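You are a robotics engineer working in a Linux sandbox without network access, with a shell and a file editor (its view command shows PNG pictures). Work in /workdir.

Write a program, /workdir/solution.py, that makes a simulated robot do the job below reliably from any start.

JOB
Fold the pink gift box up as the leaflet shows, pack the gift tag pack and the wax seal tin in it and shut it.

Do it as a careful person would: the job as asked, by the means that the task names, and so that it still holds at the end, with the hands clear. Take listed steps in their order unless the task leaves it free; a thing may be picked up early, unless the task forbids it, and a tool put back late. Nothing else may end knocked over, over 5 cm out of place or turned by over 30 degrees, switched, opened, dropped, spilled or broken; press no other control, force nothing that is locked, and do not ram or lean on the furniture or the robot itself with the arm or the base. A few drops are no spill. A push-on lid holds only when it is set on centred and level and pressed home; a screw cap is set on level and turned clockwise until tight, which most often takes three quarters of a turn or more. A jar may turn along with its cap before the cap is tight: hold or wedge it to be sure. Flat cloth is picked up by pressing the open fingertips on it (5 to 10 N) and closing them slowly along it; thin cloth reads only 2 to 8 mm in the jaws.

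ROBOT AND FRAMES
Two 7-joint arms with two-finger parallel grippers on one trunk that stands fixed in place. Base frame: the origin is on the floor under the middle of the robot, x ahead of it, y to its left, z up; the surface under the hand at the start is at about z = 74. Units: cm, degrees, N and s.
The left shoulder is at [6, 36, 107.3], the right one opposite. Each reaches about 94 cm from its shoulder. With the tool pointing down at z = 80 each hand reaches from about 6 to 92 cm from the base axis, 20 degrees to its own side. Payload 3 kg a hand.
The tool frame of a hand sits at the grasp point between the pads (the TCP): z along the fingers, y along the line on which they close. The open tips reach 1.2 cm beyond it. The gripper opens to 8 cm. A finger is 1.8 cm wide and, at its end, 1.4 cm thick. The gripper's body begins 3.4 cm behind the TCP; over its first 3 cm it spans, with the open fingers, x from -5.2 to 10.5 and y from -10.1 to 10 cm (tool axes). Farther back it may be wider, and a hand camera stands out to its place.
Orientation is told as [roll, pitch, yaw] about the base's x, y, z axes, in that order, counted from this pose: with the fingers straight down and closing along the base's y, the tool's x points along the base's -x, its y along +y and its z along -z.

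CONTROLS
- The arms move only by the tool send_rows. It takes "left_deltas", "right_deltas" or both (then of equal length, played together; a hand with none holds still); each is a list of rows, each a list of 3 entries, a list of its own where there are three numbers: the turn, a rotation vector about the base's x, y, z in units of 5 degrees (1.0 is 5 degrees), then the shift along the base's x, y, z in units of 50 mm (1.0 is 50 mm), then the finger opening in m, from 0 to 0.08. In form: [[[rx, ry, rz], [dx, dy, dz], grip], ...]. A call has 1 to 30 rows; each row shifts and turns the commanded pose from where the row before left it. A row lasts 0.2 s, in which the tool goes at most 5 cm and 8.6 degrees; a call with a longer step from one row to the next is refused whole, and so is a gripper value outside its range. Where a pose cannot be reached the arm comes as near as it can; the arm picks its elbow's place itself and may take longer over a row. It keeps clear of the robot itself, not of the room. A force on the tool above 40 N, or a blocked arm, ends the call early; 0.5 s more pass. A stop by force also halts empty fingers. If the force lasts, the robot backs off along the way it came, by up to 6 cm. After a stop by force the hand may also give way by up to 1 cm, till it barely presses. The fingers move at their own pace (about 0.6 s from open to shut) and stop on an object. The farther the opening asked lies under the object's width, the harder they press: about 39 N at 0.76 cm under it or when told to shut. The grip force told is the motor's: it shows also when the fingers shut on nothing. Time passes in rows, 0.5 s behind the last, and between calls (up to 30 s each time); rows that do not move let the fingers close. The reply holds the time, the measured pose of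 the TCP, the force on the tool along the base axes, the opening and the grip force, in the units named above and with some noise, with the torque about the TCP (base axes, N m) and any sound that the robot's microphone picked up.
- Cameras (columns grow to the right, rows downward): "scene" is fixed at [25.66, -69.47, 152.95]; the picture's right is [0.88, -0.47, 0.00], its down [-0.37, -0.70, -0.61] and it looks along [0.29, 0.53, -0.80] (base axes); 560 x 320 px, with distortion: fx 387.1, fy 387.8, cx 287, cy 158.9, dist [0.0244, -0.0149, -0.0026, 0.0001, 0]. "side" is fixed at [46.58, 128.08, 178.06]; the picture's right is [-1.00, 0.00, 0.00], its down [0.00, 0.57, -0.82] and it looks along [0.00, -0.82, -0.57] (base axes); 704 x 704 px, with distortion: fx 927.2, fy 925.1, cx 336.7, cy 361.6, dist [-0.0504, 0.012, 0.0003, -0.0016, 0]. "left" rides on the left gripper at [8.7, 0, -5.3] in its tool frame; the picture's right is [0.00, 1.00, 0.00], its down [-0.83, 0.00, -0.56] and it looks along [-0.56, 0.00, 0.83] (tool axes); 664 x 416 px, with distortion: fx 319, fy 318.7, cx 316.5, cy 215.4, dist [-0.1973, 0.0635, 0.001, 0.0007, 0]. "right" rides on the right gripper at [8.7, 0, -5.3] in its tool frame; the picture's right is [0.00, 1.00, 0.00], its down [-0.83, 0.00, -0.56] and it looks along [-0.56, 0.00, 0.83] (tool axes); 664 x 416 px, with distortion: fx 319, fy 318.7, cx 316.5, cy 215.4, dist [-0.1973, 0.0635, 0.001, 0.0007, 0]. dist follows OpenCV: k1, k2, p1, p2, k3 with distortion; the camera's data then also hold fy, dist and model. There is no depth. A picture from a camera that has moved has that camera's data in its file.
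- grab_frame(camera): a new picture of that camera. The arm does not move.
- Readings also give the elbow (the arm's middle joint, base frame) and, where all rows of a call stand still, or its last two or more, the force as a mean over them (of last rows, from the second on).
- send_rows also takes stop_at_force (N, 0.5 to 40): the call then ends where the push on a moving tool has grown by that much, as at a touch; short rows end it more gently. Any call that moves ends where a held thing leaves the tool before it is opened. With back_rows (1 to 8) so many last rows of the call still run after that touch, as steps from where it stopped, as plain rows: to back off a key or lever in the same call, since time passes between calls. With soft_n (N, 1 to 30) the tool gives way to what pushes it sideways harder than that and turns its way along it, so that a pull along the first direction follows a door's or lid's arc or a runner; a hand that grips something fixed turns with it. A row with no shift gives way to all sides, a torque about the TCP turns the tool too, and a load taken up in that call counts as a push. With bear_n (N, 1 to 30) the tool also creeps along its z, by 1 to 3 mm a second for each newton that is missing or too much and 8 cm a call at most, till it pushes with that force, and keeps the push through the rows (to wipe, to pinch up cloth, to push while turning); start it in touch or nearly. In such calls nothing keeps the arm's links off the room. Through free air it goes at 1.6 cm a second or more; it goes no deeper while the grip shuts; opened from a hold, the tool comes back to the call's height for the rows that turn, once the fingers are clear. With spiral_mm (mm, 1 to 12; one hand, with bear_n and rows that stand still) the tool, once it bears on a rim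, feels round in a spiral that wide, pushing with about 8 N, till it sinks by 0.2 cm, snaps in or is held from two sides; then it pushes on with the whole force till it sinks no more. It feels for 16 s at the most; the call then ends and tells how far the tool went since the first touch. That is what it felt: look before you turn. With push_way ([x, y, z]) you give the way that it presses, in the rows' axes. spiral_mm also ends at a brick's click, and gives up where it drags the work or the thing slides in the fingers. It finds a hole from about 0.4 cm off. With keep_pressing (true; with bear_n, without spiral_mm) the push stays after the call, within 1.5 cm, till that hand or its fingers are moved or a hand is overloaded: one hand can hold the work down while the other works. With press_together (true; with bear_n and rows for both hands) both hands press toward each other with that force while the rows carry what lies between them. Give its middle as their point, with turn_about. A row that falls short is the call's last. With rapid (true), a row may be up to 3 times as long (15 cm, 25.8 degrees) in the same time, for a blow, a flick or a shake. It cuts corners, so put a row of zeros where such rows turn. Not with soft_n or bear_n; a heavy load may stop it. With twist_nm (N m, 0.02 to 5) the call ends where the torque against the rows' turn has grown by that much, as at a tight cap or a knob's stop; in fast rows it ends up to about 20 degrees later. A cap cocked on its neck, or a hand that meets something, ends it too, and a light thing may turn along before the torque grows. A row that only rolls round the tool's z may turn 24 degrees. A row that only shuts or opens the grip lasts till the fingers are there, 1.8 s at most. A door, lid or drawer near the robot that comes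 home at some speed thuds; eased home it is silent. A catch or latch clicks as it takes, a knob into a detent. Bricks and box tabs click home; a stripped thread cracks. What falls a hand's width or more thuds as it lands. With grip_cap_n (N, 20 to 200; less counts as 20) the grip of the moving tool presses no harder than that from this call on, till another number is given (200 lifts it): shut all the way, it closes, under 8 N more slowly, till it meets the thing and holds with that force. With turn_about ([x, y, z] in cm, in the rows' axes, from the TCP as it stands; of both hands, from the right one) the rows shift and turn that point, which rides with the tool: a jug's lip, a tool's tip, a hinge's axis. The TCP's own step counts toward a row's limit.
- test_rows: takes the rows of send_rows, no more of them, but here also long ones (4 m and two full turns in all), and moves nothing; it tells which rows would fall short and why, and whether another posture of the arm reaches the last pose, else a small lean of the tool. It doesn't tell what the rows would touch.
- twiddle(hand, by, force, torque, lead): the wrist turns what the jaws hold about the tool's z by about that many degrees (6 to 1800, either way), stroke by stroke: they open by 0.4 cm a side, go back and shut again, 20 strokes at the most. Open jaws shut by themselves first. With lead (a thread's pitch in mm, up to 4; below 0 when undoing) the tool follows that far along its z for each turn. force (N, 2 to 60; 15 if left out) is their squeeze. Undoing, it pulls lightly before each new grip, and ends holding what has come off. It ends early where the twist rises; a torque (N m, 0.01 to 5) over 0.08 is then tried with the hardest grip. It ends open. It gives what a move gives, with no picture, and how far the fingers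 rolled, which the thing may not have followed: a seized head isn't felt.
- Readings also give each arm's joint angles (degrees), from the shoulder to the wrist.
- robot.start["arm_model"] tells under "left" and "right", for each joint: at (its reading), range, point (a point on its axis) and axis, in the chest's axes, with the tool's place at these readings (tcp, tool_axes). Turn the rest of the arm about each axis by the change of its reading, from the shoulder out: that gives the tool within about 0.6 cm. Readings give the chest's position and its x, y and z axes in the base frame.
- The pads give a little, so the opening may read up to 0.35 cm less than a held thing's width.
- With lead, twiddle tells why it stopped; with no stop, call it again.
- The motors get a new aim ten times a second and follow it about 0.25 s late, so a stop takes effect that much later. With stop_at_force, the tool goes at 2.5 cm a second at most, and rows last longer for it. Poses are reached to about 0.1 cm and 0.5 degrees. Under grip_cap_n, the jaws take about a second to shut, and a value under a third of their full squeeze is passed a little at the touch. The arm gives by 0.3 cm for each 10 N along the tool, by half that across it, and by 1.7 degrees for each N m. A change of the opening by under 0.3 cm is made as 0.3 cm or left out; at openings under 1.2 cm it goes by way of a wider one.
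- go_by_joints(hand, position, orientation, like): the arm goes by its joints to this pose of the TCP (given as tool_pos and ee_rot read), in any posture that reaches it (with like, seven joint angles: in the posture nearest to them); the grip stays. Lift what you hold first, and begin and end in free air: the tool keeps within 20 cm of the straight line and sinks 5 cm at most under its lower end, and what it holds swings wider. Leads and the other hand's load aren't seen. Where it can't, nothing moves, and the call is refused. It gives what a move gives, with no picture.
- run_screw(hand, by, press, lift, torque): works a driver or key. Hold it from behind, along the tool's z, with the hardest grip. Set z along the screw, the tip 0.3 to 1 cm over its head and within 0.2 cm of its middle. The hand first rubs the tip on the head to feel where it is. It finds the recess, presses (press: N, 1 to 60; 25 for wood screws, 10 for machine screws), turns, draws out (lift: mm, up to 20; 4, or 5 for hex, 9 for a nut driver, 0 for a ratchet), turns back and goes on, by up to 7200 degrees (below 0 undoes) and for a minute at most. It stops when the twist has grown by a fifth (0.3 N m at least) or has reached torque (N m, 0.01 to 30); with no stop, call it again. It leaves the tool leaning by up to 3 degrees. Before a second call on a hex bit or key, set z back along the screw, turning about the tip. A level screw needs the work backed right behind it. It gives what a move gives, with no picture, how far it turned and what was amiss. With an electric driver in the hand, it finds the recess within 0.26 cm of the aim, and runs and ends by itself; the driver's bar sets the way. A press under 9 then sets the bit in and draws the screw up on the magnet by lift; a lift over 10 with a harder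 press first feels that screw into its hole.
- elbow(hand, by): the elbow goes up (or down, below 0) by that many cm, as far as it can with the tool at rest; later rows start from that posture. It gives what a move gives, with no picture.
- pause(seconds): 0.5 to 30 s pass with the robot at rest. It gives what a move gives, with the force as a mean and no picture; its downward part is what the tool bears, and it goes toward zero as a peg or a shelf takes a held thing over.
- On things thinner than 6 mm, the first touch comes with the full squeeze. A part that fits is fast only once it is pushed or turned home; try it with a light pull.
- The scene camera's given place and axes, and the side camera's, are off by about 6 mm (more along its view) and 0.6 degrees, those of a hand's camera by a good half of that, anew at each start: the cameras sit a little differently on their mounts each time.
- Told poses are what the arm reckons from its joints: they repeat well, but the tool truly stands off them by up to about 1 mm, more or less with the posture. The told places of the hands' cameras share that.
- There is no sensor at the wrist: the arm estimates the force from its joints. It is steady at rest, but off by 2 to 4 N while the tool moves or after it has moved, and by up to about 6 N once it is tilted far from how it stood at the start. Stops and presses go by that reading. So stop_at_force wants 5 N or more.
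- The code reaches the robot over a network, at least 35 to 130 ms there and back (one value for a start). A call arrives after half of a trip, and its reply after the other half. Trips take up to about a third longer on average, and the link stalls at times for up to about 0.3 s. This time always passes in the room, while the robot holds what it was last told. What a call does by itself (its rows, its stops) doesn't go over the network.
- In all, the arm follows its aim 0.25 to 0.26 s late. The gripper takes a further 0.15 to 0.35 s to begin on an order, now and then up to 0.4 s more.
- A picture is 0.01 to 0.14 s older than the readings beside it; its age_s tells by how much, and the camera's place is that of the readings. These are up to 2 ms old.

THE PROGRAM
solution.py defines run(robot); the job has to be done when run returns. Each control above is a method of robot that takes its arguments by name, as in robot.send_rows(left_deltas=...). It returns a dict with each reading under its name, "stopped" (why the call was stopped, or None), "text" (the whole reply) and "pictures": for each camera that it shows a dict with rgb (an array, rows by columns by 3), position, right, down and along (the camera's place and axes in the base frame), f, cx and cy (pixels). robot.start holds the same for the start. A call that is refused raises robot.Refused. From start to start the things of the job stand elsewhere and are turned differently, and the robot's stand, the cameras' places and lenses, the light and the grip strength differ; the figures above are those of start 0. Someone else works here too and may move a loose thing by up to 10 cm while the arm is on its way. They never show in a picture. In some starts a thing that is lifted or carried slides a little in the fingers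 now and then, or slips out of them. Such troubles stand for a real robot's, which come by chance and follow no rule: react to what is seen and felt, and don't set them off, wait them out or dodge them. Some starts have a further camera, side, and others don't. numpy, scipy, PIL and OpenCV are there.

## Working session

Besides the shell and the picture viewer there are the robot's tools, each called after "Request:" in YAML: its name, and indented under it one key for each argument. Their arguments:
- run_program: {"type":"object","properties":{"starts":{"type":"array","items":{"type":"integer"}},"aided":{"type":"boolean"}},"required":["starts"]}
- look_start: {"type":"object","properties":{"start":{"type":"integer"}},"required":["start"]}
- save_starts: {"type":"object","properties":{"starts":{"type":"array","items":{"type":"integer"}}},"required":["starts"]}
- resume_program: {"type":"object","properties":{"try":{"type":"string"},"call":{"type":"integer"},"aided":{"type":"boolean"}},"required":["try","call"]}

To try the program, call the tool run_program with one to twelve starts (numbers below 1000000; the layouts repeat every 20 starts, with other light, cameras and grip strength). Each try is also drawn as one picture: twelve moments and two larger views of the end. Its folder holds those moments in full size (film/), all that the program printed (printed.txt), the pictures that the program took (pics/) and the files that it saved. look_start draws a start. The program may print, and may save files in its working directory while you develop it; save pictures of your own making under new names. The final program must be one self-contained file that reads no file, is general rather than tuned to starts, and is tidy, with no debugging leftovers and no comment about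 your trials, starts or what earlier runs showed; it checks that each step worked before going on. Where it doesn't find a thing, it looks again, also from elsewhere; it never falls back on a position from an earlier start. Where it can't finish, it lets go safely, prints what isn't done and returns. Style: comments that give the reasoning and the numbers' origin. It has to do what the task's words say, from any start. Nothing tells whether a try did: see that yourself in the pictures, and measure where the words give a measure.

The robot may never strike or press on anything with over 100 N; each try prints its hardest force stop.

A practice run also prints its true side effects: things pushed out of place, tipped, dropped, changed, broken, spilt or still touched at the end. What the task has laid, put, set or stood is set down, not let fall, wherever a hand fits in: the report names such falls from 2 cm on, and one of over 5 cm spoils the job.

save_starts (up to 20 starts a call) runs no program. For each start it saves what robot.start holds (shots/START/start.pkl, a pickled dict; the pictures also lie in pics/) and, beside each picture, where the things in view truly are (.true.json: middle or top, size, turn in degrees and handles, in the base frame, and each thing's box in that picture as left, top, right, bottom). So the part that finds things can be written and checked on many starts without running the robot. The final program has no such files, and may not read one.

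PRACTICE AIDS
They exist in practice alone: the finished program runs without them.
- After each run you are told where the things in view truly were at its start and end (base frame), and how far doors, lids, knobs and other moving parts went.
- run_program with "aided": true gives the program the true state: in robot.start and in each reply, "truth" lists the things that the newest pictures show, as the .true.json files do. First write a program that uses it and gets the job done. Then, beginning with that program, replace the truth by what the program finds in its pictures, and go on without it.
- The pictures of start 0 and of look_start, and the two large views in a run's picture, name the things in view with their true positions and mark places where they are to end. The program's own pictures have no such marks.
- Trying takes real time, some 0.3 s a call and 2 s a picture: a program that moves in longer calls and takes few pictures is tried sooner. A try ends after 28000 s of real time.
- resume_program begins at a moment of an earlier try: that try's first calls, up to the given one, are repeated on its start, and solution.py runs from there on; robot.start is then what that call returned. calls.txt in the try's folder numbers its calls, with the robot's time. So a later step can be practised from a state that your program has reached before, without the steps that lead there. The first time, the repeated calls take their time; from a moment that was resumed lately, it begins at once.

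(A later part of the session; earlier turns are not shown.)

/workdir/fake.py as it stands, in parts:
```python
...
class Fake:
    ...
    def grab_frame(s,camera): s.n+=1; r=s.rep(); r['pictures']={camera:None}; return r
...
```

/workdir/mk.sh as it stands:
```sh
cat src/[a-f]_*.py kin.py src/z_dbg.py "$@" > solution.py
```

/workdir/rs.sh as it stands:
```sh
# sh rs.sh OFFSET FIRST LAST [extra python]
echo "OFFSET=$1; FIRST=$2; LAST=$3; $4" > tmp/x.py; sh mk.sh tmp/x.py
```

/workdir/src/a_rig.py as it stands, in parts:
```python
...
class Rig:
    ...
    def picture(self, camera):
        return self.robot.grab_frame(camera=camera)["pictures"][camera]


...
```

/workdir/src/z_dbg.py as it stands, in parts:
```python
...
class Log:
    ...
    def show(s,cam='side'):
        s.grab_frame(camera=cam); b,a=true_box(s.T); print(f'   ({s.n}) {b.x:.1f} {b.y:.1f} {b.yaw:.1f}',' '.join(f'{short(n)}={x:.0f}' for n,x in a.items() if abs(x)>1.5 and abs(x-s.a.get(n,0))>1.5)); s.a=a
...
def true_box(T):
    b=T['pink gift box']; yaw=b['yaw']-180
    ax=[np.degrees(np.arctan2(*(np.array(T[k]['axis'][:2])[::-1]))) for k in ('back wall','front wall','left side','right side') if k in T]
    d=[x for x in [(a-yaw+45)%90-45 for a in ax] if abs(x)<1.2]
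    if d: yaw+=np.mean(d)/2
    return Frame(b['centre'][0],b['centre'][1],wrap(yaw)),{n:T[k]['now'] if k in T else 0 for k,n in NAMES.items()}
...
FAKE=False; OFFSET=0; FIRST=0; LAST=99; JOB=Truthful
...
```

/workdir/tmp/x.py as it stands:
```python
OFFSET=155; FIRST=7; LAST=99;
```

```bash
cd /workdir && cat src/z_dbg.py; cat jl.py; cat vis.py
```

```text
import pickle
np.set_printoptions(precision=2, suppress=True)
NAMES={'left side':('side',1),'right side':('side',-1),'left front ear':('front ear',1),'right front ear':('front ear',-1),'left back ear':('back ear',1),'right back ear':('back ear',-1),'left lid wing':('wing',1),'right lid wing':('wing',-1),'lid flap':'flap','front wall':'front wall','wall top':'wall top','inner wall':'inner wall','back wall':'back wall','lid':'lid'}
def short(n): return (''.join(w[0] for w in n[0].split())+'+-'[n[1]<0]) if isinstance(n,tuple) else {'lid':'LID','flap':'FL'}.get(n,''.join(w[0] for w in n.split()).upper())
class Log:
    def __init__(s,robot): s._r=robot; s.start=robot.start; s.Refused=robot.Refused; s.n=OFFSET; s.t=0; s.T={}; s.f=open('joints.txt','w'); s.note(robot.start); s.pics=0
    def note(s,r): s.T.update({t['name'].replace('pink gift box ',''):t for t in r.get('truth',[])})
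    def show(s,cam='side'):
        s.grab_frame(camera=cam); b,a=true_box(s.T); print(f'   ({s.n}) {b.x:.1f} {b.y:.1f} {b.yaw:.1f}',' '.join(f'{short(n)}={x:.0f}' for n,x in a.items() if abs(x)>1.5 and abs(x-s.a.get(n,0))>1.5)); s.a=a
    a={}
    def __getattr__(s,k):
        f=getattr(s._r,k)
        def g(**kw):
            r=f(**kw); s.n+=1; s.t=r.get('time_s',s.t)
            if k=='grab_frame':
                s.note(r); pickle.dump((r['pictures'][kw['camera']],kw['camera'],dict(s.T)),open(f'v{s.n:03d}.pkl','wb'))
            elif 'left_joint angles' in r:
                jl,jr=r['left_joint angles'],r['right_joint angles']
                s.f.write(f"{s.n} {r['time_s']} {jl} {jr} {gap(jl,jr,r['left_opening'],r['right_opening'])} P {r['left_tool_pos']} {r['right_tool_pos']} F {r['left_contact_force']} {r['right_contact_force']} op {r['left_opening']} {r['right_opening']} {r['stopped'] or ''}\n"); s.f.flush()
                odd=[l[:10]+l[-75:] if len(l)>85 else l for l in r.get('text','').split('\n') if l.startswith('heard') or 'reach' in l or 'short' in l]
                if odd: print('  ',s.n,odd)
            return r
        return g
def true_box(T):
    b=T['pink gift box']; yaw=b['yaw']-180
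    ax=[np.degrees(np.arctan2(*(np.array(T[k]['axis'][:2])[::-1]))) for k in ('back wall','front wall','left side','right side') if k in T]
    d=[x for x in [(a-yaw+45)%90-45 for a in ax] if abs(x)<1.2]
    if d: yaw+=np.mean(d)/2
    return Frame(b['centre'][0],b['centre'][1],wrap(yaw)),{n:T[k]['now'] if k in T else 0 for k,n in NAMES.items()}
def true_item(T,item):
    t=T.get(item.name); return t and Frame(*t['centre'][:2],t['yaw']+90)
class Truthful(Job):
    def view(self,hand): return self.rig.picture(hand)
    def locate(self,views,loose):
        R=self.rig.robot
        if FAKE:
            self.box=self.box or true_box(R.T)[0]
            for n in loose: self.angles[n]={'front wall':85 if self.angles['inner wall']>35 else 47,'wall top':6,'inner wall':55 if self.angles['front wall']>35 else 0,'flap':69,'back wall':90}.get(n,90)
            print(R.n,loose); return
        self.box,a=true_box(R.T); self.angles.update(a)
        print(f'[{R.n}|{R.t:.0f}] {self.box.x:.1f} {self.box.y:.1f} {self.box.yaw:.1f}',' '.join(f'{short(n)}={a[n]:.0f}' for n in loose))
    def find_item(self,item,views):
        if FAKE and item in self.items: return self.items[item]
        return true_item(self.rig.robot.T,item)
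FAKE=False; OFFSET=0; FIRST=0; LAST=99; JOB=Truthful
def setup(job):
    if not FIRST: return
    R=job.rig.robot
    for c in ('scene','left'): job.rig.picture(c)
    job.box,a=true_box(R.T); job.angles.update(a); job.items={i:true_item(R.T,i) or Frame(*i.parking,0) for i in ITEMS}
    if FIRST>2 and RELOOK: job.look()
    if MOUNT is not None: job.mounts['left']=vec(*MOUNT)
MOUNT=None; RELOOK=True
def run(robot):
    job=JOB(Log(robot)); setup(job)
    try:
        for k,s in enumerate(Job.STEPS):
            if FIRST<=k<=LAST: print('==',k,s.__name__,job.rig.robot.n); s(job)
    except (GiveUp,Hitch) as e: print('GAVE UP',e)
import sys,glob,re
run=glob.glob(f'/workdir/runs/{sys.argv[1]}*')[0]; a,b=int(sys.argv[2]),int(sys.argv[3]); mode=sys.argv[4] if len(sys.argv)>4 else 'p'
for l in open(run+'/joints.txt'):
    n=int(l.split()[0])
    if not a<=n<=b: continue
    L=[eval(x) for x in re.findall(r'\[[^\]]*\]',l)[:6]]; g=re.search(r'\((-?[\d.]+), \(',l).group(1); op=re.search(r'op (\S+) (\S+)(.*)',l).groups()
    f=lambda v,k=1:' '.join(f'{x:.{k}f}' for x in v)
    if mode=='j': print(n,f(L[0],0),'|',f(L[1],0),'gap',g)
    elif mode=='l': print(n,f(L[2],2),'F',f(L[4],0),op[0],'gap',g,op[2][:28])
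    elif mode=='r': print(n,f(L[3],2),'F',f(L[5],0),op[1],'gap',g,op[2][:28])
    else: print(n,'L',f(L[2],2),'F',f(L[4],0),op[0],'| R',f(L[3],2),'F',f(L[5],0),op[1],'gap',g,op[2][:28])
import numpy as np, cv2, pickle, json
def project(pic,P):
    P=np.asarray(P,float); d=P-np.asarray(pic['position'])
    z=d@np.asarray(pic['along']); x=d@np.asarray(pic['right'])/z; y=d@np.asarray(pic['down'])/z
    k1,k2,p1,p2,k3=pic.get('dist',[0]*5); r2=x*x+y*y; f=1+k1*r2+k2*r2*r2+k3*r2**3
    xd=x*f+2*p1*x*y+p2*(r2+2*x*x); yd=y*f+p1*(r2+2*y*y)+2*p2*x*y
    return np.stack([pic['f']*xd+pic['cx'],pic.get('fy',pic['f'])*yd+pic['cy']],-1)
def ortho(pic,c,yaw,xr,yr,z,res):
    # image columns along local y, rows along local x
    xs=np.arange(xr[0],xr[1],res); ys=np.arange(yr[0],yr[1],res)
    Y,X=np.meshgrid(ys,xs); a=np.radians(yaw)
    P=np.stack([c[0]+X*np.cos(a)-Y*np.sin(a),c[1]+X*np.sin(a)+Y*np.cos(a),np.full_like(X,z)],-1)
    uv=project(pic,P).astype(np.float32)
    return cv2.remap(np.ascontiguousarray(pic['rgb'][:,:,::-1]),uv[...,0],uv[...,1],cv2.INTER_CUBIC)
def grid(im,xr,yr,res):
    im=im.copy()
    for x in range(int(np.ceil(xr[0])),int(xr[1])+1):
        r=int(round((x-xr[0])/res)); cv2.line(im,(0,r),(12,r),(0,0,0),1); cv2.putText(im,str(x),(14,r+4),0,.4,(0,0,0))
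        for y in range(int(np.ceil(yr[0])),int(yr[1])+1): cv2.circle(im,(int(round((y-yr[0])/res)),r),1,(255,0,0),-1)
    for y in range(int(np.ceil(yr[0])),int(yr[1])+1):
        c=int(round((y-yr[0])/res)); cv2.line(im,(c,0),(c,12),(0,0,0),1); cv2.putText(im,str(y),(c-6,24),0,.4,(0,0,0))
    return im
```

```bash
cd /workdir && python jl.py 059 168 210 l; echo; python jl.py 059 280 300; cat runs/059*/printed.txt | tail -40
```

```text
168 43.12 8.90 77.55 F 1 -5 0 3.15 gap 0.4  
169 43.15 9.16 77.23 F -0 -3 6 2.18 gap 0.4  
170 43.17 9.42 77.17 F -1 -5 2 1.59 gap 0.5  
171 43.12 9.66 77.06 F -0 -9 0 1.02 gap 0.2  
172 43.13 9.67 77.01 F -2 -2 12 0.92 gap 0.1  
173 43.12 9.61 77.06 F -1 -4 1 1.62 gap 0.2  
174 42.54 9.48 76.46 F 2 -5 0 1.61 gap 0.0  
175 42.53 9.62 76.37 F -0 -2 1 1.08 gap 0.1  
176 42.53 9.64 76.37 F -0 -0 1 1.02 gap 0.1  
177 42.61 9.63 76.09 F -1 2 8 1.02 gap 0.1  
178 42.63 9.63 75.97 F -2 4 16 1.0 gap 0.1  
179 42.65 9.63 75.92 F -4 4 23 1.0 gap 0.1  
180 42.70 9.63 75.90 F -3 6 25 1.04 gap 0.0  
181 42.70 9.64 75.85 F -4 5 29 1.04 gap 0.0  
182 42.69 9.65 75.85 F -5 6 33 1.04 gap 0.0  
183 42.72 9.61 75.99 F 0 -3 1 3.04 gap 0.0  
184 41.98 11.20 93.31 F 0 -2 -1 8.0 gap 32.2  
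185 41.99 11.22 93.32 F 0 -2 -1 8.0 gap 31.9  
187 43.55 23.92 84.24 F -0 -3 -1 4.2 gap 11.5  
188 43.56 23.92 84.23 F -0 -1 -2 4.2 gap 10.6  
189 43.55 23.94 84.23 F 0 -1 -1 4.2 gap 12.0  
190 43.53 23.93 84.25 F 0 -1 -1 4.2 gap 11.9  
191 43.26 13.15 78.69 F 1 -2 -2 6.5 gap 4.5  
192 43.22 10.07 79.45 F 1 2 -4 4.26 gap 2.2  
193 43.29 10.49 79.08 F -2 -1 1 3.88 gap 1.5  
194 43.20 10.38 78.32 F 0 -1 2 3.87 gap 1.0  
195 43.26 10.30 77.55 F 0 -3 1 3.09 gap 0.4  
196 43.25 10.58 77.13 F -0 2 1 2.15 gap 0.3  
197 43.26 10.92 77.07 F 2 1 -1 1.25 gap 0.5  
198 43.21 10.97 77.03 F 4 -6 -2 0.93 gap 0.3  
199 43.20 10.99 77.01 F -1 -3 13 0.9 gap 0.3  
200 43.18 10.92 77.06 F 1 -4 -0 1.62 gap 0.2  
201 42.63 10.82 76.41 F -1 -3 -0 1.61 gap -0.1  
202 42.63 10.95 76.39 F 1 1 1 0.99 gap 0.0  
203 42.63 10.96 76.39 F 1 2 1 0.97 gap 0.0  
204 42.71 10.98 76.06 F 0 2 9 0.96 gap 0.0  
205 42.75 10.99 75.95 F -2 3 17 0.96 gap -0.0  
206 42.77 10.99 75.90 F -4 3 20 0.98 gap -0.0  
207 42.77 11.00 75.85 F -3 3 24 1.0 gap -0.0  
208 42.77 10.97 75.78 F -5 4 26 1.03 gap -0.0  
209 42.78 10.95 75.74 F -5 7 31 1.04 gap -0.0  
210 42.77 10.99 75.78 F -1 -3 -0 3.05 gap 0.0  

280 L 43.10 28.12 93.27 F 2 -2 -1 7.96 | R 43.13 -15.86 91.25 F -1 -2 -1 0.0 gap 31.9  
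282 L 43.08 28.13 93.25 F 1 -1 -1 7.96 | R 43.07 -9.84 80.84 F 1 0 -0 3.5 gap 25.7  
283 L 43.12 27.31 83.13 F -0 -3 -3 0.0 | R 43.12 -9.90 80.82 F 0 -1 -1 3.5 gap 27.8  
284 L 43.10 27.38 79.65 F -0 -3 -1 0.0 | R 43.11 -9.87 80.84 F 0 -1 -1 3.5 gap 27.9  
285 L 43.10 27.40 79.50 F -5 -0 18 0.0 | R 43.08 -9.88 80.86 F 0 -1 -1 3.5 gap 27.9  
286 L 43.12 27.42 79.48 F -2 -1 18 0.0 | R 43.06 -8.29 76.85 F 0 -0 -1 3.5 gap 26.3  
287 L 43.12 27.47 79.46 F -2 -1 17 0.0 | R 43.06 -8.33 76.83 F 1 -2 -1 0.26 gap 26.4  
288 L 43.14 27.45 79.43 F 0 -2 17 0.0 | R 43.13 15.18 94.34 F 5 -1 3 0.26 gap 1.4  
289 L 43.13 27.46 79.42 F -0 -1 18 0.0 | R 43.12 15.23 94.32 F 5 -1 2 0.26 gap 1.5  
290 L 43.16 27.45 79.42 F -1 -1 18 0.0 | R 43.03 1.26 91.06 F 1 -4 3 0.26 gap 12.8  
291 L 43.16 27.45 79.41 F -1 -2 17 0.0 | R 43.01 1.29 91.06 F 0 -1 -0 3.96 gap 12.6  
292 L 43.18 27.47 79.37 F -3 0 20 0.0 | R 43.10 -10.94 95.17 F 0 0 1 3.96 gap 29.8  
293 L 43.14 27.91 92.50 F 1 -2 -1 7.97 | R 43.14 -15.86 91.17 F 1 -0 -0 3.96 gap 30.1  
294 L 43.04 28.07 93.26 F 1 -4 -1 7.97 | R 43.14 -15.85 91.18 F 2 -0 -0 3.96 gap 30.2  
295 L 43.04 28.02 93.26 F 0 -1 -1 7.97 | R 43.18 -15.98 91.25 F 2 -1 -1 3.96 gap 32.0  
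297 L 43.03 28.03 93.26 F -1 -2 1 7.97 | R 43.13 -10.15 80.83 F 2 -3 -0 3.46 gap 25.9  
298 L 43.20 27.14 83.17 F -0 -2 -2 0.0 | R 43.11 -10.14 80.84 F 1 -3 -1 3.46 gap 27.9  
299 L 43.17 27.14 79.81 F -0 -5 3 0.0 | R 43.12 -10.16 80.84 F 2 -2 -1 3.46 gap 28.0  
300 L 43.15 27.18 79.02 F 1 -4 6 0.0 | R 43.12 -10.17 80.84 F 2 -2 -1 3.46 gap 28.0  
[160|258] 42.1 2.2 0.0 
== 7 lock_front 160
[186|295] 42.0 3.5 -1.4 FW=52 WT=35 IW=70
   209 ['heard: click, click']
[213|330] 42.0 3.6 -1.1 FW=89 WT=79 IW=100
== 8 back_ears 213
[231|362] 42.0 3.5 -1.1 be+=89 be-=90
== 9 move_along 231
[239|372] 43.1 19.1 0.0 
== 10 lid_flaps 239
[281|456] 43.1 19.0 0.0 w+=94 w-=93 FL=68
== 11 back_wall 281
[296|485] 43.2 18.8 0.0 BW=-0 LID=5
folding the back wall up: the holding hand did not meet the card where it should be
[305|499] 43.0 21.1 4.3 BW=-0 LID=4
[320|527] 43.1 21.3 5.9 BW=-0 LID=7
folding the back wall up: stopped in row 1 (left hand): the force on the tool passed its limit at 40 N (the readings are from after the stop)
[331|544] 43.0 22.3 6.2 BW=-0 LID=7
GAVE UP folding the back wall up
```

```bash
cd /workdir && ls runs/059*/ runs/059*/film runs/059*/pics | head -80; sed -n 278,300p runs/059*/calls.txt | cut -c1-200
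```

```text
runs/059_start0/:
calls.txt
film
film.png
joints.txt
pics
printed.txt
solution.py
v156.pkl
v157.pkl
v160.pkl
v186.pkl
v213.pkl
v231.pkl
v239.pkl
v281.pkl
v296.pkl
v305.pkl
v320.pkl
v331.pkl

runs/059_start0/film:
00_0s.png
01_24s.png
02_51s.png
03_87s.png
04_114s.png
05_142s.png
06_176s.png
07_221s.png
08_269s.png
09_372s.png
10_460s.png
11_544s.png

runs/059_start0/pics:
189_scene.json
189_scene.png
190_left.json
190_left.png
193_left.json
193_left.png
221_left.json
221_left.png
250_left.json
250_left.png
270_left.json
270_left.png
279_left.json
279_left.png
324_left.json
324_left.png
341_left.json
341_left.png
350_left.json
350_left.png
366_left.json
366_left.png
378_left.json
378_left.png
278 452.2 s send_rows
279 455.6 s send_rows
280 456.4 s send_rows
281 456.4 s grab_frame
282 459.8 s send_rows
283 461.4 s send_rows
284 463.2 s send_rows
285 464.8 s send_rows
286 465.8 s send_rows
287 467.0 s send_rows
288 470.1 s send_rows
289 473.1 s pause
290 474.8 s send_rows
291 476.4 s send_rows
292 478.0 s send_rows
293 481.3 s send_rows
294 482.1 s send_rows
295 484.6 s go_by_joints
296 484.6 s grab_frame
297 488.0 s send_rows
298 489.7 s send_rows
299 491.7 s send_rows
300 493.3 s send_rows
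```

```bash
cd /workdir && python - <<'E'
import re
s=open('src/z_dbg.py').read()
s=s.replace("                if odd: print('  ',s.n,odd)\n","                if odd: print('  ',s.n,odd)\n                if TRACE[0]<=s.n<=TRACE[1]: s.show()\n")
s=s.replace("FAKE=False;","TRACE=(0,-1); FAKE=False;")
open('src/z_dbg.py','w').write(s)
E
sh rs.sh 280 11 11 "TRACE=(288,304); RELOOK=False
_old=Job.step
Job.step=lambda self,*a,**k:_old(self,*a,tries=1)"
```

```text
(no output)
```

Request:
resume_program:
  try: "059_start0"
  call: 280
  aided: true

```text
start 0: the program ran to its end; ended at 483 s after 26 calls; force stops 0; side effects: none; picture: runs/060_start0/film.png
truly, at the start (base frame, cm): pink gift box middle [47.1, -14.0, 74.1], turned 153.0 degrees; gift tag pack middle [41.9, 14.2, 74.8], turned -21.0 degrees; pink gift box inside top [47.0, -14.2, 74.3], turned 153.0 degrees; wax seal tin middle [53.1, 13.0, 74.8], turned -76.0 degrees; pink gift box left back ear middle [51.9, -27.4, 74.1], turned to 0.0 degrees (shut 90.0, open 0.0); pink gift box left side middle [56.3, -18.7, 74.1], turned to 0.0 degrees (shut 90.0, open 0.0); pink gift box left lid wing middle [46.7, -35.6, 74.1], turned to 0.0 degrees (shut 90.0, open 0.0); pink gift box back wall middle [42.7, -22.8, 74.1], turned to -0.0 degrees (shut 90.0, open 0.0); pink gift box left front ear middle [60.8, -9.7, 74.1], turned to -0.0 degrees (shut 90.0, open 0.0); pink gift box lid middle [38.5, -31.1, 74.1], turned to 0.0 degrees (shut 90.0, open 0.0); pink gift box front wall middle [51.6, -5.3, 74.1], turned to -0.0 degrees (shut 90.0, open 0.0); roller handle middle [69.0, -46.1, 76.5], turned -90.0 degrees; pink gift box wall top middle [52.7, -3.0, 74.1], turned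 to -0.0 degrees (shut 90.0, open 0.0); iron type holder middle [69.0, 4.0, 75.0], turned -90.0 degrees; pink gift box right back ear middle [33.5, -18.1, 74.1], turned to 0.0 degrees (shut 90.0, open 0.0); pink gift box inner wall middle [53.8, -0.9, 74.1], turned to 0.0 degrees (shut 90.0, open 0.0)
truly, at the end (base frame, cm): pink gift box middle [43.2, 18.7, 74.1], turned 180.0 degrees; gift tag pack middle [42.1, 40.9, 74.8], turned 90.0 degrees; pink gift box inside top [43.2, 18.5, 74.3], turned 180.0 degrees; wax seal tin middle [54.0, 39.0, 74.8], turned -76.0 degrees; pink gift box lid flap middle [43.1, -2.8, 87.5], turned to 69.5 degrees (shut 90.0, open 0.0); pink gift box wall top middle [43.2, 26.0, 78.5], turned to 78.8 degrees (shut 90.0, open 0.0); pink gift box inner wall middle [43.2, 25.7, 76.5], turned to 100.0 degrees (shut 90.0, open 0.0); pink gift box front wall middle [43.2, 26.4, 76.3], turned to 89.4 degrees (shut 90.0, open 0.0); pink gift box lid middle [43.1, 2.1, 81.3], turned to 2.9 degrees (shut 90.0, open 0.0); pink gift box left side middle [51.3, 18.7, 76.3], turned to 89.6 degrees (shut 90.0, open 0.0); pink gift box right side middle [35.0, 18.7, 76.3], turned to 88.9 degrees (shut 90.0, open 0.0); pink gift box left lid wing middle [50.7, 2.9, 82.7], turned to 93.2 degrees (shut 90.0, open 0.0); pink gift box right lid wing middle [33.8, 1.9, 81.5], turned to 0.5 degrees (shut 90.0, open 0.0); pink gift box right back ear middle [37.4, 11.5, 76.3], turned to 91.6 degrees (shut 90.0, open 0.0); pink gift box left back ear middle [48.9, 11.3, 76.3], turned to 88.4 degrees (shut 90.0, open 0.0); pink gift box back wall middle [43.1, 9.3, 75.5], turned to 36.9 degrees (shut 90.0, open 0.0)
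truly, parts that move: pink gift box left back ear turns from 90 (shut) to 0 (open) degrees: 0 at the start, -14.6 to 156.9 on the way, 88.4 at the end; pink gift box left side turns from 90 (shut) to 0 (open) degrees: 0 at the start, 0 to 89.7 on the way, 89.6 at the end; pink gift box left lid wing turns from 90 (shut) to 0 (open) degrees: 0 at the start, 0 to 163.5 on the way, 93.2 at the end; pink gift box back wall turns from 90 (shut) to 0 (open) degrees: -0 at the start, -0.3 to 84 on the way, 36.9 at the end; pink gift box left front ear turns from 90 (shut) to 0 (open) degrees: -0 at the start, -0 to 90.8 on the way, 89.5 at the end; pink gift box lid turns from 90 (shut) to 0 (open) degrees: 0 at the start, -0.2 to 14.1 on the way, 2.9 at the end; pink gift box front wall turns from 90 (shut) to 0 (open) degrees: -0 at the start, -0 to 90.6 on the way, 89.4 at the end; pink gift box wall top turns from 90 (shut) to 0 (open) degrees: -0 at the start, -0 to 80.7 on the way, 78.8 at the end
== 11 back_wall 282
   (289) 43.2 19.0 -0.3 s+=90 s-=89 fe+=90 fe-=90 be+=88 be-=92 w+=93 FL=70 FW=90 WT=80 IW=99
   (291) 43.2 18.9 -0.8 FL=44 BW=84 LID=14
   (293) 43.2 18.9 -0.3 
   (295) 43.2 18.9 -0.3 FL=71 LID=7
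   (297) 43.2 18.9 -0.3 FL=70 LID=3
   (299) 43.2 18.9 -0.3 BW=37
   (301) 43.2 18.7 -0.1 
   (303) 43.2 18.7 -0.1 
   (305) 43.2 18.7 -0.1 
[306|482] 43.2 18.7 -0.1 BW=37 LID=3
```

```bash
cd /workdir && cat mont.py; python - <<'E'
import pickle,cv2,numpy as np
ims=[]
for r,n in (('059',281),('059',296),('060',306)):
    p,c,T=pickle.load(open(f'runs/{r}_start0/v{n}.pkl','rb'))
    ims.append(p['rgb'][:,:,::-1]); print(n,{k:round(t['now'],1) for k,t in T.items() if 'now' in t})
cv2.imwrite('tmp/m.png',np.vstack([np.hstack(ims[:2]),np.hstack([ims[2],ims[2]*0])]))
E
```

```text
import sys,cv2,numpy as np,glob
run=glob.glob(f'/workdir/runs/{sys.argv[1]}*')[0]; names=sys.argv[2].split(','); 
crop=list(map(int,sys.argv[3].split(','))) if len(sys.argv)>3 and sys.argv[3]!='-' else None; sc=float(sys.argv[4]) if len(sys.argv)>4 else 1; cols=int(sys.argv[5]) if len(sys.argv)>5 else 2
ims=[]
for n in names:
    i=cv2.imread(f'{run}/{n}.png')
    if crop: i=i[crop[1]:crop[3],crop[0]:crop[2]]
    i=cv2.resize(i,None,fx=sc,fy=sc,interpolation=cv2.INTER_CUBIC); cv2.putText(i,n,(4,14),0,.5,(255,255,255),2); cv2.putText(i,n,(4,14),0,.5,(0,0,0),1); ims.append(i)
H=max(i.shape[0] for i in ims); W=max(i.shape[1] for i in ims)
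ims=[cv2.copyMakeBorder(i,0,H-i.shape[0],0,W-i.shape[1],0) for i in ims]
while len(ims)%cols: ims.append(np.zeros_like(ims[0]))
cv2.imwrite('/workdir/tmp/o.png',np.vstack([np.hstack(ims[k:k+cols]) for k in range(0,len(ims),cols)]))
281 {'inner wall': 99.5, 'left front ear': 89.5, 'right front ear': 89.5, 'wall top': 79.4, 'lid flap': 68.5, 'front wall': 89.4, 'right side': 88.6, 'left side': 89.6, 'lid': 0.1, 'right lid wing': 92.9, 'left lid wing': 93.5, 'right back ear': 90.0, 'left back ear': 89.2, 'back wall': -0.0}
296 {'inner wall': 99.8, 'left front ear': 89.5, 'right front ear': 89.5, 'wall top': 79.0, 'lid flap': 68.7, 'front wall': 89.4, 'right side': 88.6, 'left side': 89.5, 'lid': 4.9, 'right lid wing': 92.8, 'left lid wing': 93.4, 'right back ear': 90.0, 'left back ear': 89.2, 'back wall': -0.0}
306 {'wall top': 78.8, 'inner wall': 100.0, 'front wall': 89.4, 'lid flap': 69.5, 'right front ear': 89.5, 'left front ear': 89.5, 'right side': 88.9, 'left side': 89.6, 'left lid wing': 93.2, 'lid': 2.9, 'right back ear': 91.6, 'left back ear': 88.5, 'right lid wing': 0.5, 'back wall': 37.1}
```

View /workdir/tmp/m.png

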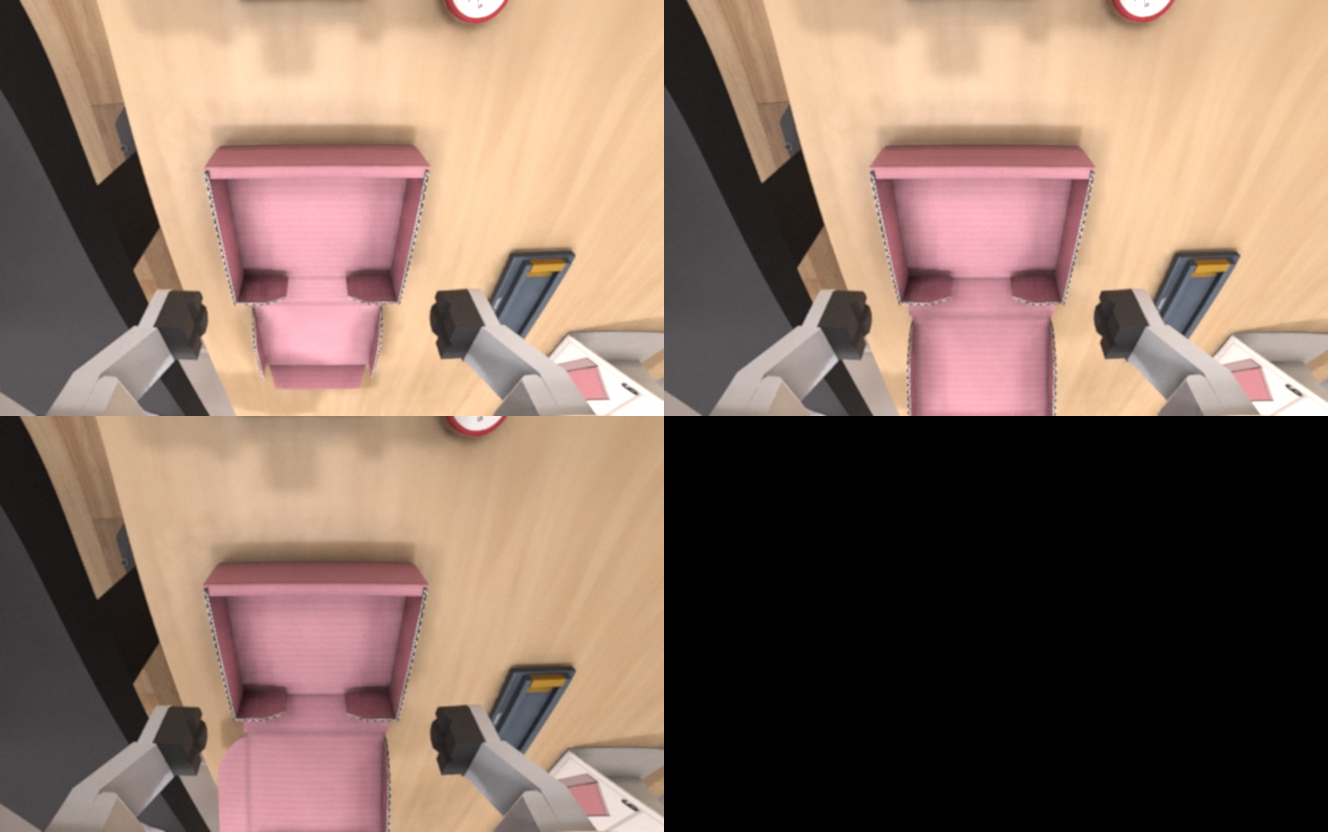

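```bash
cd /workdir && python - <<'E'
s=open('src/z_dbg.py').read()
s=s.replace("        self.box,a=true_box(R.T); self.angles.update(a)\n        print(f'[","        if 'back wall' in loose: R.grab_frame(camera='side')\n        self.box,a=true_box(R.T); self.angles.update(a)\n        print(f'[")
s=s.replace("for c in ('scene','left'): job.rig.picture(c)","for c in ('scene','side','left'): job.rig.picture(c)")
open('src/z_dbg.py','w').write(s)
E
sh rs.sh 296 12 13 ""
```

```text
(no output)
```

Request:
resume_program:
  try: "059_start0"
  call: 296
  aided: true

```text
start 0: the program ran to its end; ended at 598 s after 90 calls; force stops 0; side effects: none; picture: runs/061_start0/film.png
truly, at the start (base frame, cm): pink gift box middle [47.1, -14.0, 74.1], turned 153.0 degrees; gift tag pack middle [41.9, 14.2, 74.8], turned -21.0 degrees; pink gift box inside top [47.0, -14.2, 74.3], turned 153.0 degrees; wax seal tin middle [53.1, 13.0, 74.8], turned -76.0 degrees; pink gift box left back ear middle [51.9, -27.4, 74.1], turned to 0.0 degrees (shut 90.0, open 0.0); pink gift box left side middle [56.3, -18.7, 74.1], turned to 0.0 degrees (shut 90.0, open 0.0); pink gift box left lid wing middle [46.7, -35.6, 74.1], turned to 0.0 degrees (shut 90.0, open 0.0); pink gift box back wall middle [42.7, -22.8, 74.1], turned to -0.0 degrees (shut 90.0, open 0.0); pink gift box left front ear middle [60.8, -9.7, 74.1], turned to -0.0 degrees (shut 90.0, open 0.0); pink gift box lid middle [38.5, -31.1, 74.1], turned to 0.0 degrees (shut 90.0, open 0.0); pink gift box front wall middle [51.6, -5.3, 74.1], turned to -0.0 degrees (shut 90.0, open 0.0); roller handle middle [69.0, -46.1, 76.5], turned -90.0 degrees; pink gift box wall top middle [52.7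, -3.0, 74.1], turned to -0.0 degrees (shut 90.0, open 0.0); iron type holder middle [69.0, 4.0, 75.0], turned -90.0 degrees; pink gift box right back ear middle [33.5, -18.1, 74.1], turned to 0.0 degrees (shut 90.0, open 0.0); pink gift box inner wall middle [53.8, -0.9, 74.1], turned to 0.0 degrees (shut 90.0, open 0.0)
truly, at the end (base frame, cm): pink gift box middle [43.3, 19.2, 74.1], turned 180.0 degrees; gift tag pack middle [43.3, 15.9, 75.1], turned 90.0 degrees; pink gift box inside top [43.3, 19.0, 74.3], turned 180.0 degrees; wax seal tin middle [43.4, 22.3, 75.1], turned -121.0 degrees; pink gift box right side middle [35.1, 19.2, 76.3], turned to 88.8 degrees (shut 90.0, open 0.0); pink gift box right front ear middle [37.8, 26.6, 76.4], turned to 89.5 degrees (shut 90.0, open 0.0); pink gift box right lid wing middle [33.9, 10.4, 84.8], turned to -2.6 degrees (shut 90.0, open 0.0); pink gift box right back ear middle [37.5, 12.0, 76.3], turned to 91.5 degrees (shut 90.0, open 0.0); pink gift box wall top middle [43.3, 26.5, 78.5], turned to 78.3 degrees (shut 90.0, open 0.0); pink gift box inner wall middle [43.3, 26.2, 76.5], turned to 100.5 degrees (shut 90.0, open 0.0); pink gift box front wall middle [43.3, 26.9, 76.3], turned to 89.5 degrees (shut 90.0, open 0.0); pink gift box lid middle [43.2, 10.4, 84.5], turned to 51.9 degrees (shut 90.0, open 0.0); pink gift box back wall middle [43.2, 10.1, 75.8], turned to 50.8 degrees (shut 90.0, open 0.0); pink gift box lid flap middle [43.2, 13.6, 91.7], turned to 69.6 degrees (shut 90.0, open 0.0); pink gift box left back ear middle [48.9, 11.7, 76.3], turned to 88.0 degrees (shut 90.0, open 0.0); pink gift box left side middle [51.4, 19.1, 76.3], turned to 89.5 degrees (shut 90.0, open 0.0)
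truly, parts that move: pink gift box left back ear turns from 90 (shut) to 0 (open) degrees: 0 at the start, 0 to 90.1 on the way, 88 at the end; pink gift box left side turns from 90 (shut) to 0 (open) degrees: 0 at the start, 0 to 89.6 on the way, 89.5 at the end; pink gift box left lid wing turns from 90 (shut) to 0 (open) degrees: 0 at the start, 0 to 93.2 on the way, 92.6 at the end; pink gift box back wall turns from 90 (shut) to 0 (open) degrees: -0 at the start, -0.4 to 90.6 on the way, 50.8 at the end; pink gift box left front ear turns from 90 (shut) to 0 (open) degrees: -0 at the start, -0 to -0 on the way, -0 at the end; pink gift box lid turns from 90 (shut) to 0 (open) degrees: 0 at the start, 0 to 89.3 on the way, 51.9 at the end; pink gift box front wall turns from 90 (shut) to 0 (open) degrees: -0 at the start, -0 to 90.6 on the way, 89.5 at the end; pink gift box wall top turns from 90 (shut) to 0 (open) degrees: -0 at the start, -0 to 79.5 on the way, 78.3 at the end
[301|483] 43.2 18.9 -0.3 
== 12 pack_both 301
[313|501] 43.2 18.9 -0.3 
[325|518] 43.2 18.9 -0.3 
== 13 shut 325
[345|555] 43.3 19.2 -0.3 BW=51 LID=52
   346 ["left hand ow 9: the arm would meet the robot's body; short by 0.5 cm and 2.0 degrees)"]
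   347 ["left hand ow 1: the arm would meet the robot's body; short by 1.4 cm and 6.0 degrees)"]
[348|559] 43.3 19.2 -0.3 LID=52
   350 ["left hand ow 1: the arm would meet the robot's body; short by 1.5 cm and 7.0 degrees)"]
   351 ["left hand ow 1: the arm would meet the robot's body; short by 1.5 cm and 8.0 degrees)"]
   352 ["left hand ow 1: the arm would meet the robot's body; short by 1.5 cm and 0.0 degrees)"]
shutting the lid: the holding hand did not meet the card where it should be
[359|570] 43.3 19.2 -0.3 BW=51 LID=52
   360 ["left hand ow 9: the arm would meet the robot's body; short by 0.7 cm and 3.0 degrees)"]
   361 ["left hand ow 1: the arm would meet the robot's body; short by 1.5 cm and 6.0 degrees)"]
[362|574] 43.3 19.2 -0.3 LID=52
   364 ["left hand ow 1: the arm would meet the robot's body; short by 1.6 cm and 8.0 degrees)"]
   365 ["left hand ow 1: the arm would meet the robot's body; short by 1.5 cm and 8.0 degrees)"]
   366 ["left hand ow 1: the arm would meet the robot's body; short by 1.5 cm and 0.0 degrees)"]
   367 ["left hand ow 1: the arm would meet the robot's body; short by 0.0 cm and 0.0 degrees)"]
shutting the lid: the holding hand did not meet the card where it should be
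[373|584] 43.3 19.2 -0.3 BW=51 LID=52
   374 ["left hand ow 9: the arm would meet the robot's body; short by 1.2 cm and 5.0 degrees)"]
   375 ["left hand ow 1: the arm would meet the robot's body; short by 1.6 cm and 7.0 degrees)"]
[376|588] 43.3 19.2 -0.3 LID=52
   378 ["left hand ow 1: the arm would meet the robot's body; short by 1.6 cm and 8.0 degrees)"]
   379 ["left hand ow 1: the arm would meet the robot's body; short by 1.5 cm and 8.0 degrees)"]
   381 ["left hand ow 3: the arm would meet the robot's body; short by 0.0 cm and 0.0 degrees)"]
shutting the lid: the holding hand did not meet the card where it should be
GAVE UP stopped in row 1 (left hand): the arm was blocked (arm near the robot's body)
```

```bash
cd /workdir && python jl.py 061 325 345; python jl.py 052 0 999 | tail -22; cat runs/052*/printed.txt | tail -20
```

```text
326 L 43.31 27.92 93.18 F 0 -2 -1 8.0 | R 43.02 -8.81 82.03 F 1 1 -0 0.0 gap 30.4  
327 L 43.41 27.28 83.09 F 1 -2 -1 4.4 | R 43.05 -8.82 81.96 F 1 1 -1 0.0 gap 32.7  
328 L 43.34 27.24 79.61 F -1 -2 -2 0.0 | R 43.06 -8.86 81.96 F 1 1 -1 0.0 gap 32.7  
329 L 43.38 27.38 79.42 F -2 -3 16 0.0 | R 43.04 -8.86 81.97 F 1 1 -1 0.0 gap 32.9  
330 L 43.39 27.43 79.35 F -2 -1 16 0.0 | R 43.06 15.50 87.31 F -0 -3 -2 0.0 gap 9.0  
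331 L 43.39 27.43 79.34 F -2 -0 18 0.0 | R 43.04 19.24 83.71 F 1 -2 0 0.0 gap 5.6  
332 L 43.24 30.20 79.78 F -0 -3 0 0.0 | R 43.00 19.26 83.68 F -0 -1 0 0.0 gap 7.0  
333 L 43.26 30.25 80.35 F 1 -3 -2 0.0 | R 43.02 19.24 83.68 F -0 -1 0 0.0 gap 6.9  
334 L 43.27 30.23 80.34 F 1 -4 -1 0.0 | R 43.08 19.71 82.85 F -1 -2 0 0.0 gap 5.8  
335 L 43.25 26.10 80.09 F -0 2 -2 0.0 | R 43.07 19.64 83.04 F -0 -3 3 0.0 gap 1.1  
336 L 43.27 26.16 80.07 F 1 3 -2 0.0 | R 43.06 20.12 81.75 F -1 -7 9 0.0 gap 0.0  
337 L 43.21 36.13 84.78 F 0 -2 -0 0.0 | R 43.02 20.20 81.40 F 1 -1 -0 0.0 gap 9.8  
338 L 43.33 36.17 84.83 F 1 -2 -1 0.0 | R 43.09 20.77 80.07 F 1 -2 5 0.0 gap 7.2  
339 L 43.33 36.17 84.83 F 1 -2 -1 0.0 | R 43.09 20.78 80.05 F 1 -2 4 0.0 gap 7.2  
340 L 43.35 36.17 84.82 F 0 -3 0 0.0 | R 43.00 20.77 87.19 F -0 -2 0 0.0 gap 6.6  
341 L 43.33 36.17 84.83 F 0 -3 0 0.0 | R 43.25 20.89 87.23 F -0 -2 -0 0.0 gap 6.5  
342 L 43.34 36.17 84.83 F 0 -3 0 0.0 | R 43.25 20.90 87.23 F -0 -2 -0 0.0 gap 6.5  
343 L 43.27 28.03 93.20 F -1 -2 -2 7.95 | R 43.15 -16.08 91.26 F 1 -1 0 0.0 gap 32.1  
[1|357.6] s7  Ls=89 Rs=90 FW=90 WT=79 IW=100 BW=91 LID=64 Lw=94 Rw=94 FL=69 [44.1, 18.6, 74.2] -179.0 
  SHORT 2 left 0.7 []
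  SHORT 3 left 0.6 []
[6|361.2] a [ 0.7 -0.6  1.8] Ls=89 Rs=90 FW=89 WT=79 IW=100 BW=91 LID=71 Lw=94 Rw=94 FL=69 [44.2, 18.8, 74.1] -179.0 
[8|362.6] r8.2 [ 0.9 -1.2  0.8] Ls=89 Rs=90 FW=89 WT=79 IW=100 BW=90 LID=70 Lw=94 Rw=94 FL=69 [44.2, 18.9, 74.1] -179.0 
[10|363.6] r7.5 [-0.7  0.5 -0.1] Ls=89 Rs=90 FW=89 WT=79 IW=100 BW=90 LID=70 Lw=94 Rw=94 FL=77 [44.2, 18.8, 74.1] -177.0 
[12|364.7] r6.8 [-0.5  2.7 -3.1] Ls=89 Rs=90 FW=89 WT=79 IW=100 BW=91 LID=69 Lw=94 Rw=94 FL=90 [44.3, 18.7, 74.2] -176.0 
[14|365.6] r6.2 [-1.5  2.4 -3.5] Ls=89 Rs=90 FW=89 WT=79 IW=100 BW=91 LID=69 Lw=94 Rw=94 FL=99 [44.3, 18.7, 74.2] -176.0 1
[16|366.6] r5.9 [-1.7  1.6 -3.9] Ls=89 Rs=90 FW=89 WT=79 IW=100 BW=91 LID=69 Lw=94 Rw=94 FL=105 [44.2, 18.7, 74.2] -176.0 1
[18|367.5] l72 [ 0.8 -2.9  1. ] Ls=89 Rs=90 FW=89 WT=79 IW=100 BW=90 LID=73 Lw=94 Rw=94 FL=103 [44.5, 18.5, 74.1] -172.0 
[20|368.5] l75 [ 0.6 -3.2  2.1] Ls=89 Rs=90 FW=89 WT=79 IW=100 BW=91 LID=77 Lw=94 Rw=94 FL=99 [44.6, 18.4, 74.1] -171.0 
[22|369.5] l78 [ 1.7 -2.7  3.4] Ls=89 Rs=90 FW=89 WT=79 IW=100 BW=91 LID=80 Lw=94 Rw=94 FL=96 [44.7, 18.3, 74.1] -169.0 
[24|370.8] m [ 2.1 -0.4  1. ] Ls=89 Rs=90 FW=89 WT=79 IW=100 BW=86 LID=84 Lw=94 Rw=94 FL=91 [44.7, 18.6, 74.1] -169.0 
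[26|372.2] l82 [ 1.2 -1.9  1.1] Ls=89 Rs=90 FW=89 WT=79 IW=100 BW=86 LID=86 Lw=94 Rw=94 FL=90 [44.6, 18.6, 74.1] -169.0 
[28|373.2] l86 [ 0.6 -0.1  3.7] Ls=89 Rs=90 FW=89 WT=79 IW=100 Lbe=89 BW=87 LID=90 Lw=94 Rw=93 FL=88 [44.7, 18.6, 74.1] -169.0 
[30|374.2] l89 [ 0.5 -1.2  3.1] Ls=89 Rs=90 FW=89 WT=79 IW=100 BW=87 LID=94 Lw=94 Rw=93 FL=86 [44.7, 18.6, 74.1] -169.0 
[32|375.1] l91 [ 0.1 -1.6  5.8] Ls=90 Rs=90 FW=89 WT=79 IW=100 BW=88 LID=95 Lw=94 Rw=93 FL=84 [44.7, 18.6, 74.1] -169.0 
[35|379.9] e1  Ls=90 Rs=90 FW=89 WT=79 IW=100 BW=87 LID=95 Lw=94 Rw=93 FL=84 [44.7, 18.6, 74.1] -169.0 
[37|388.6] e2  Ls=90 Rs=90 FW=89 WT=79 IW=100 BW=87 LID=95 Lw=94 Rw=93 FL=84 [44.7, 18.6, 74.1] -169.0 Traceback (most recent call last):
  File "/workdir/jl.py", line 11, in <module>
    else: print(n,'L',f(L[2],2),'F',f(L[4],0),op[0],'| R',f(L[3],2),'F',f(L[5],0),op[1],'gap',g,op[2][:28])
                                      ~^^^
IndexError: list index out of range
```

View /workdir/runs/061_start0/film.png

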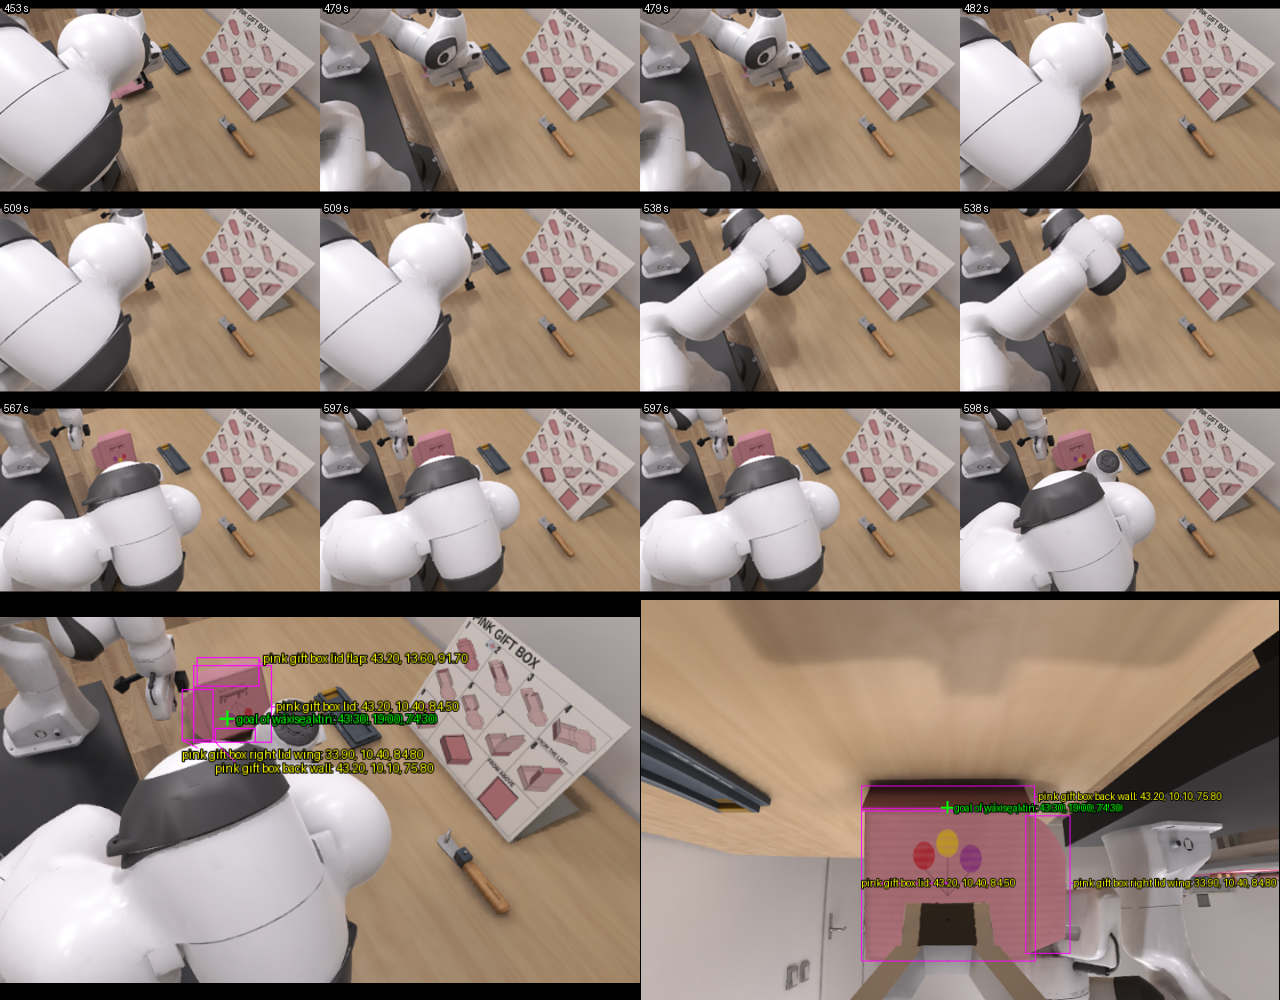

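```bash
cd /workdir && sh rs.sh 280 10 13 "
def shut(self):
    global TRACE
    TRACE=(0,999); shut_lid(self.rig,self.box); self.rig.rise({BACK:12}); self.rig.wait(3); self.rig.wait(20)
Job.STEPS=Job.STEPS[:13]+(shut,)"
```

```text
(no output)
```

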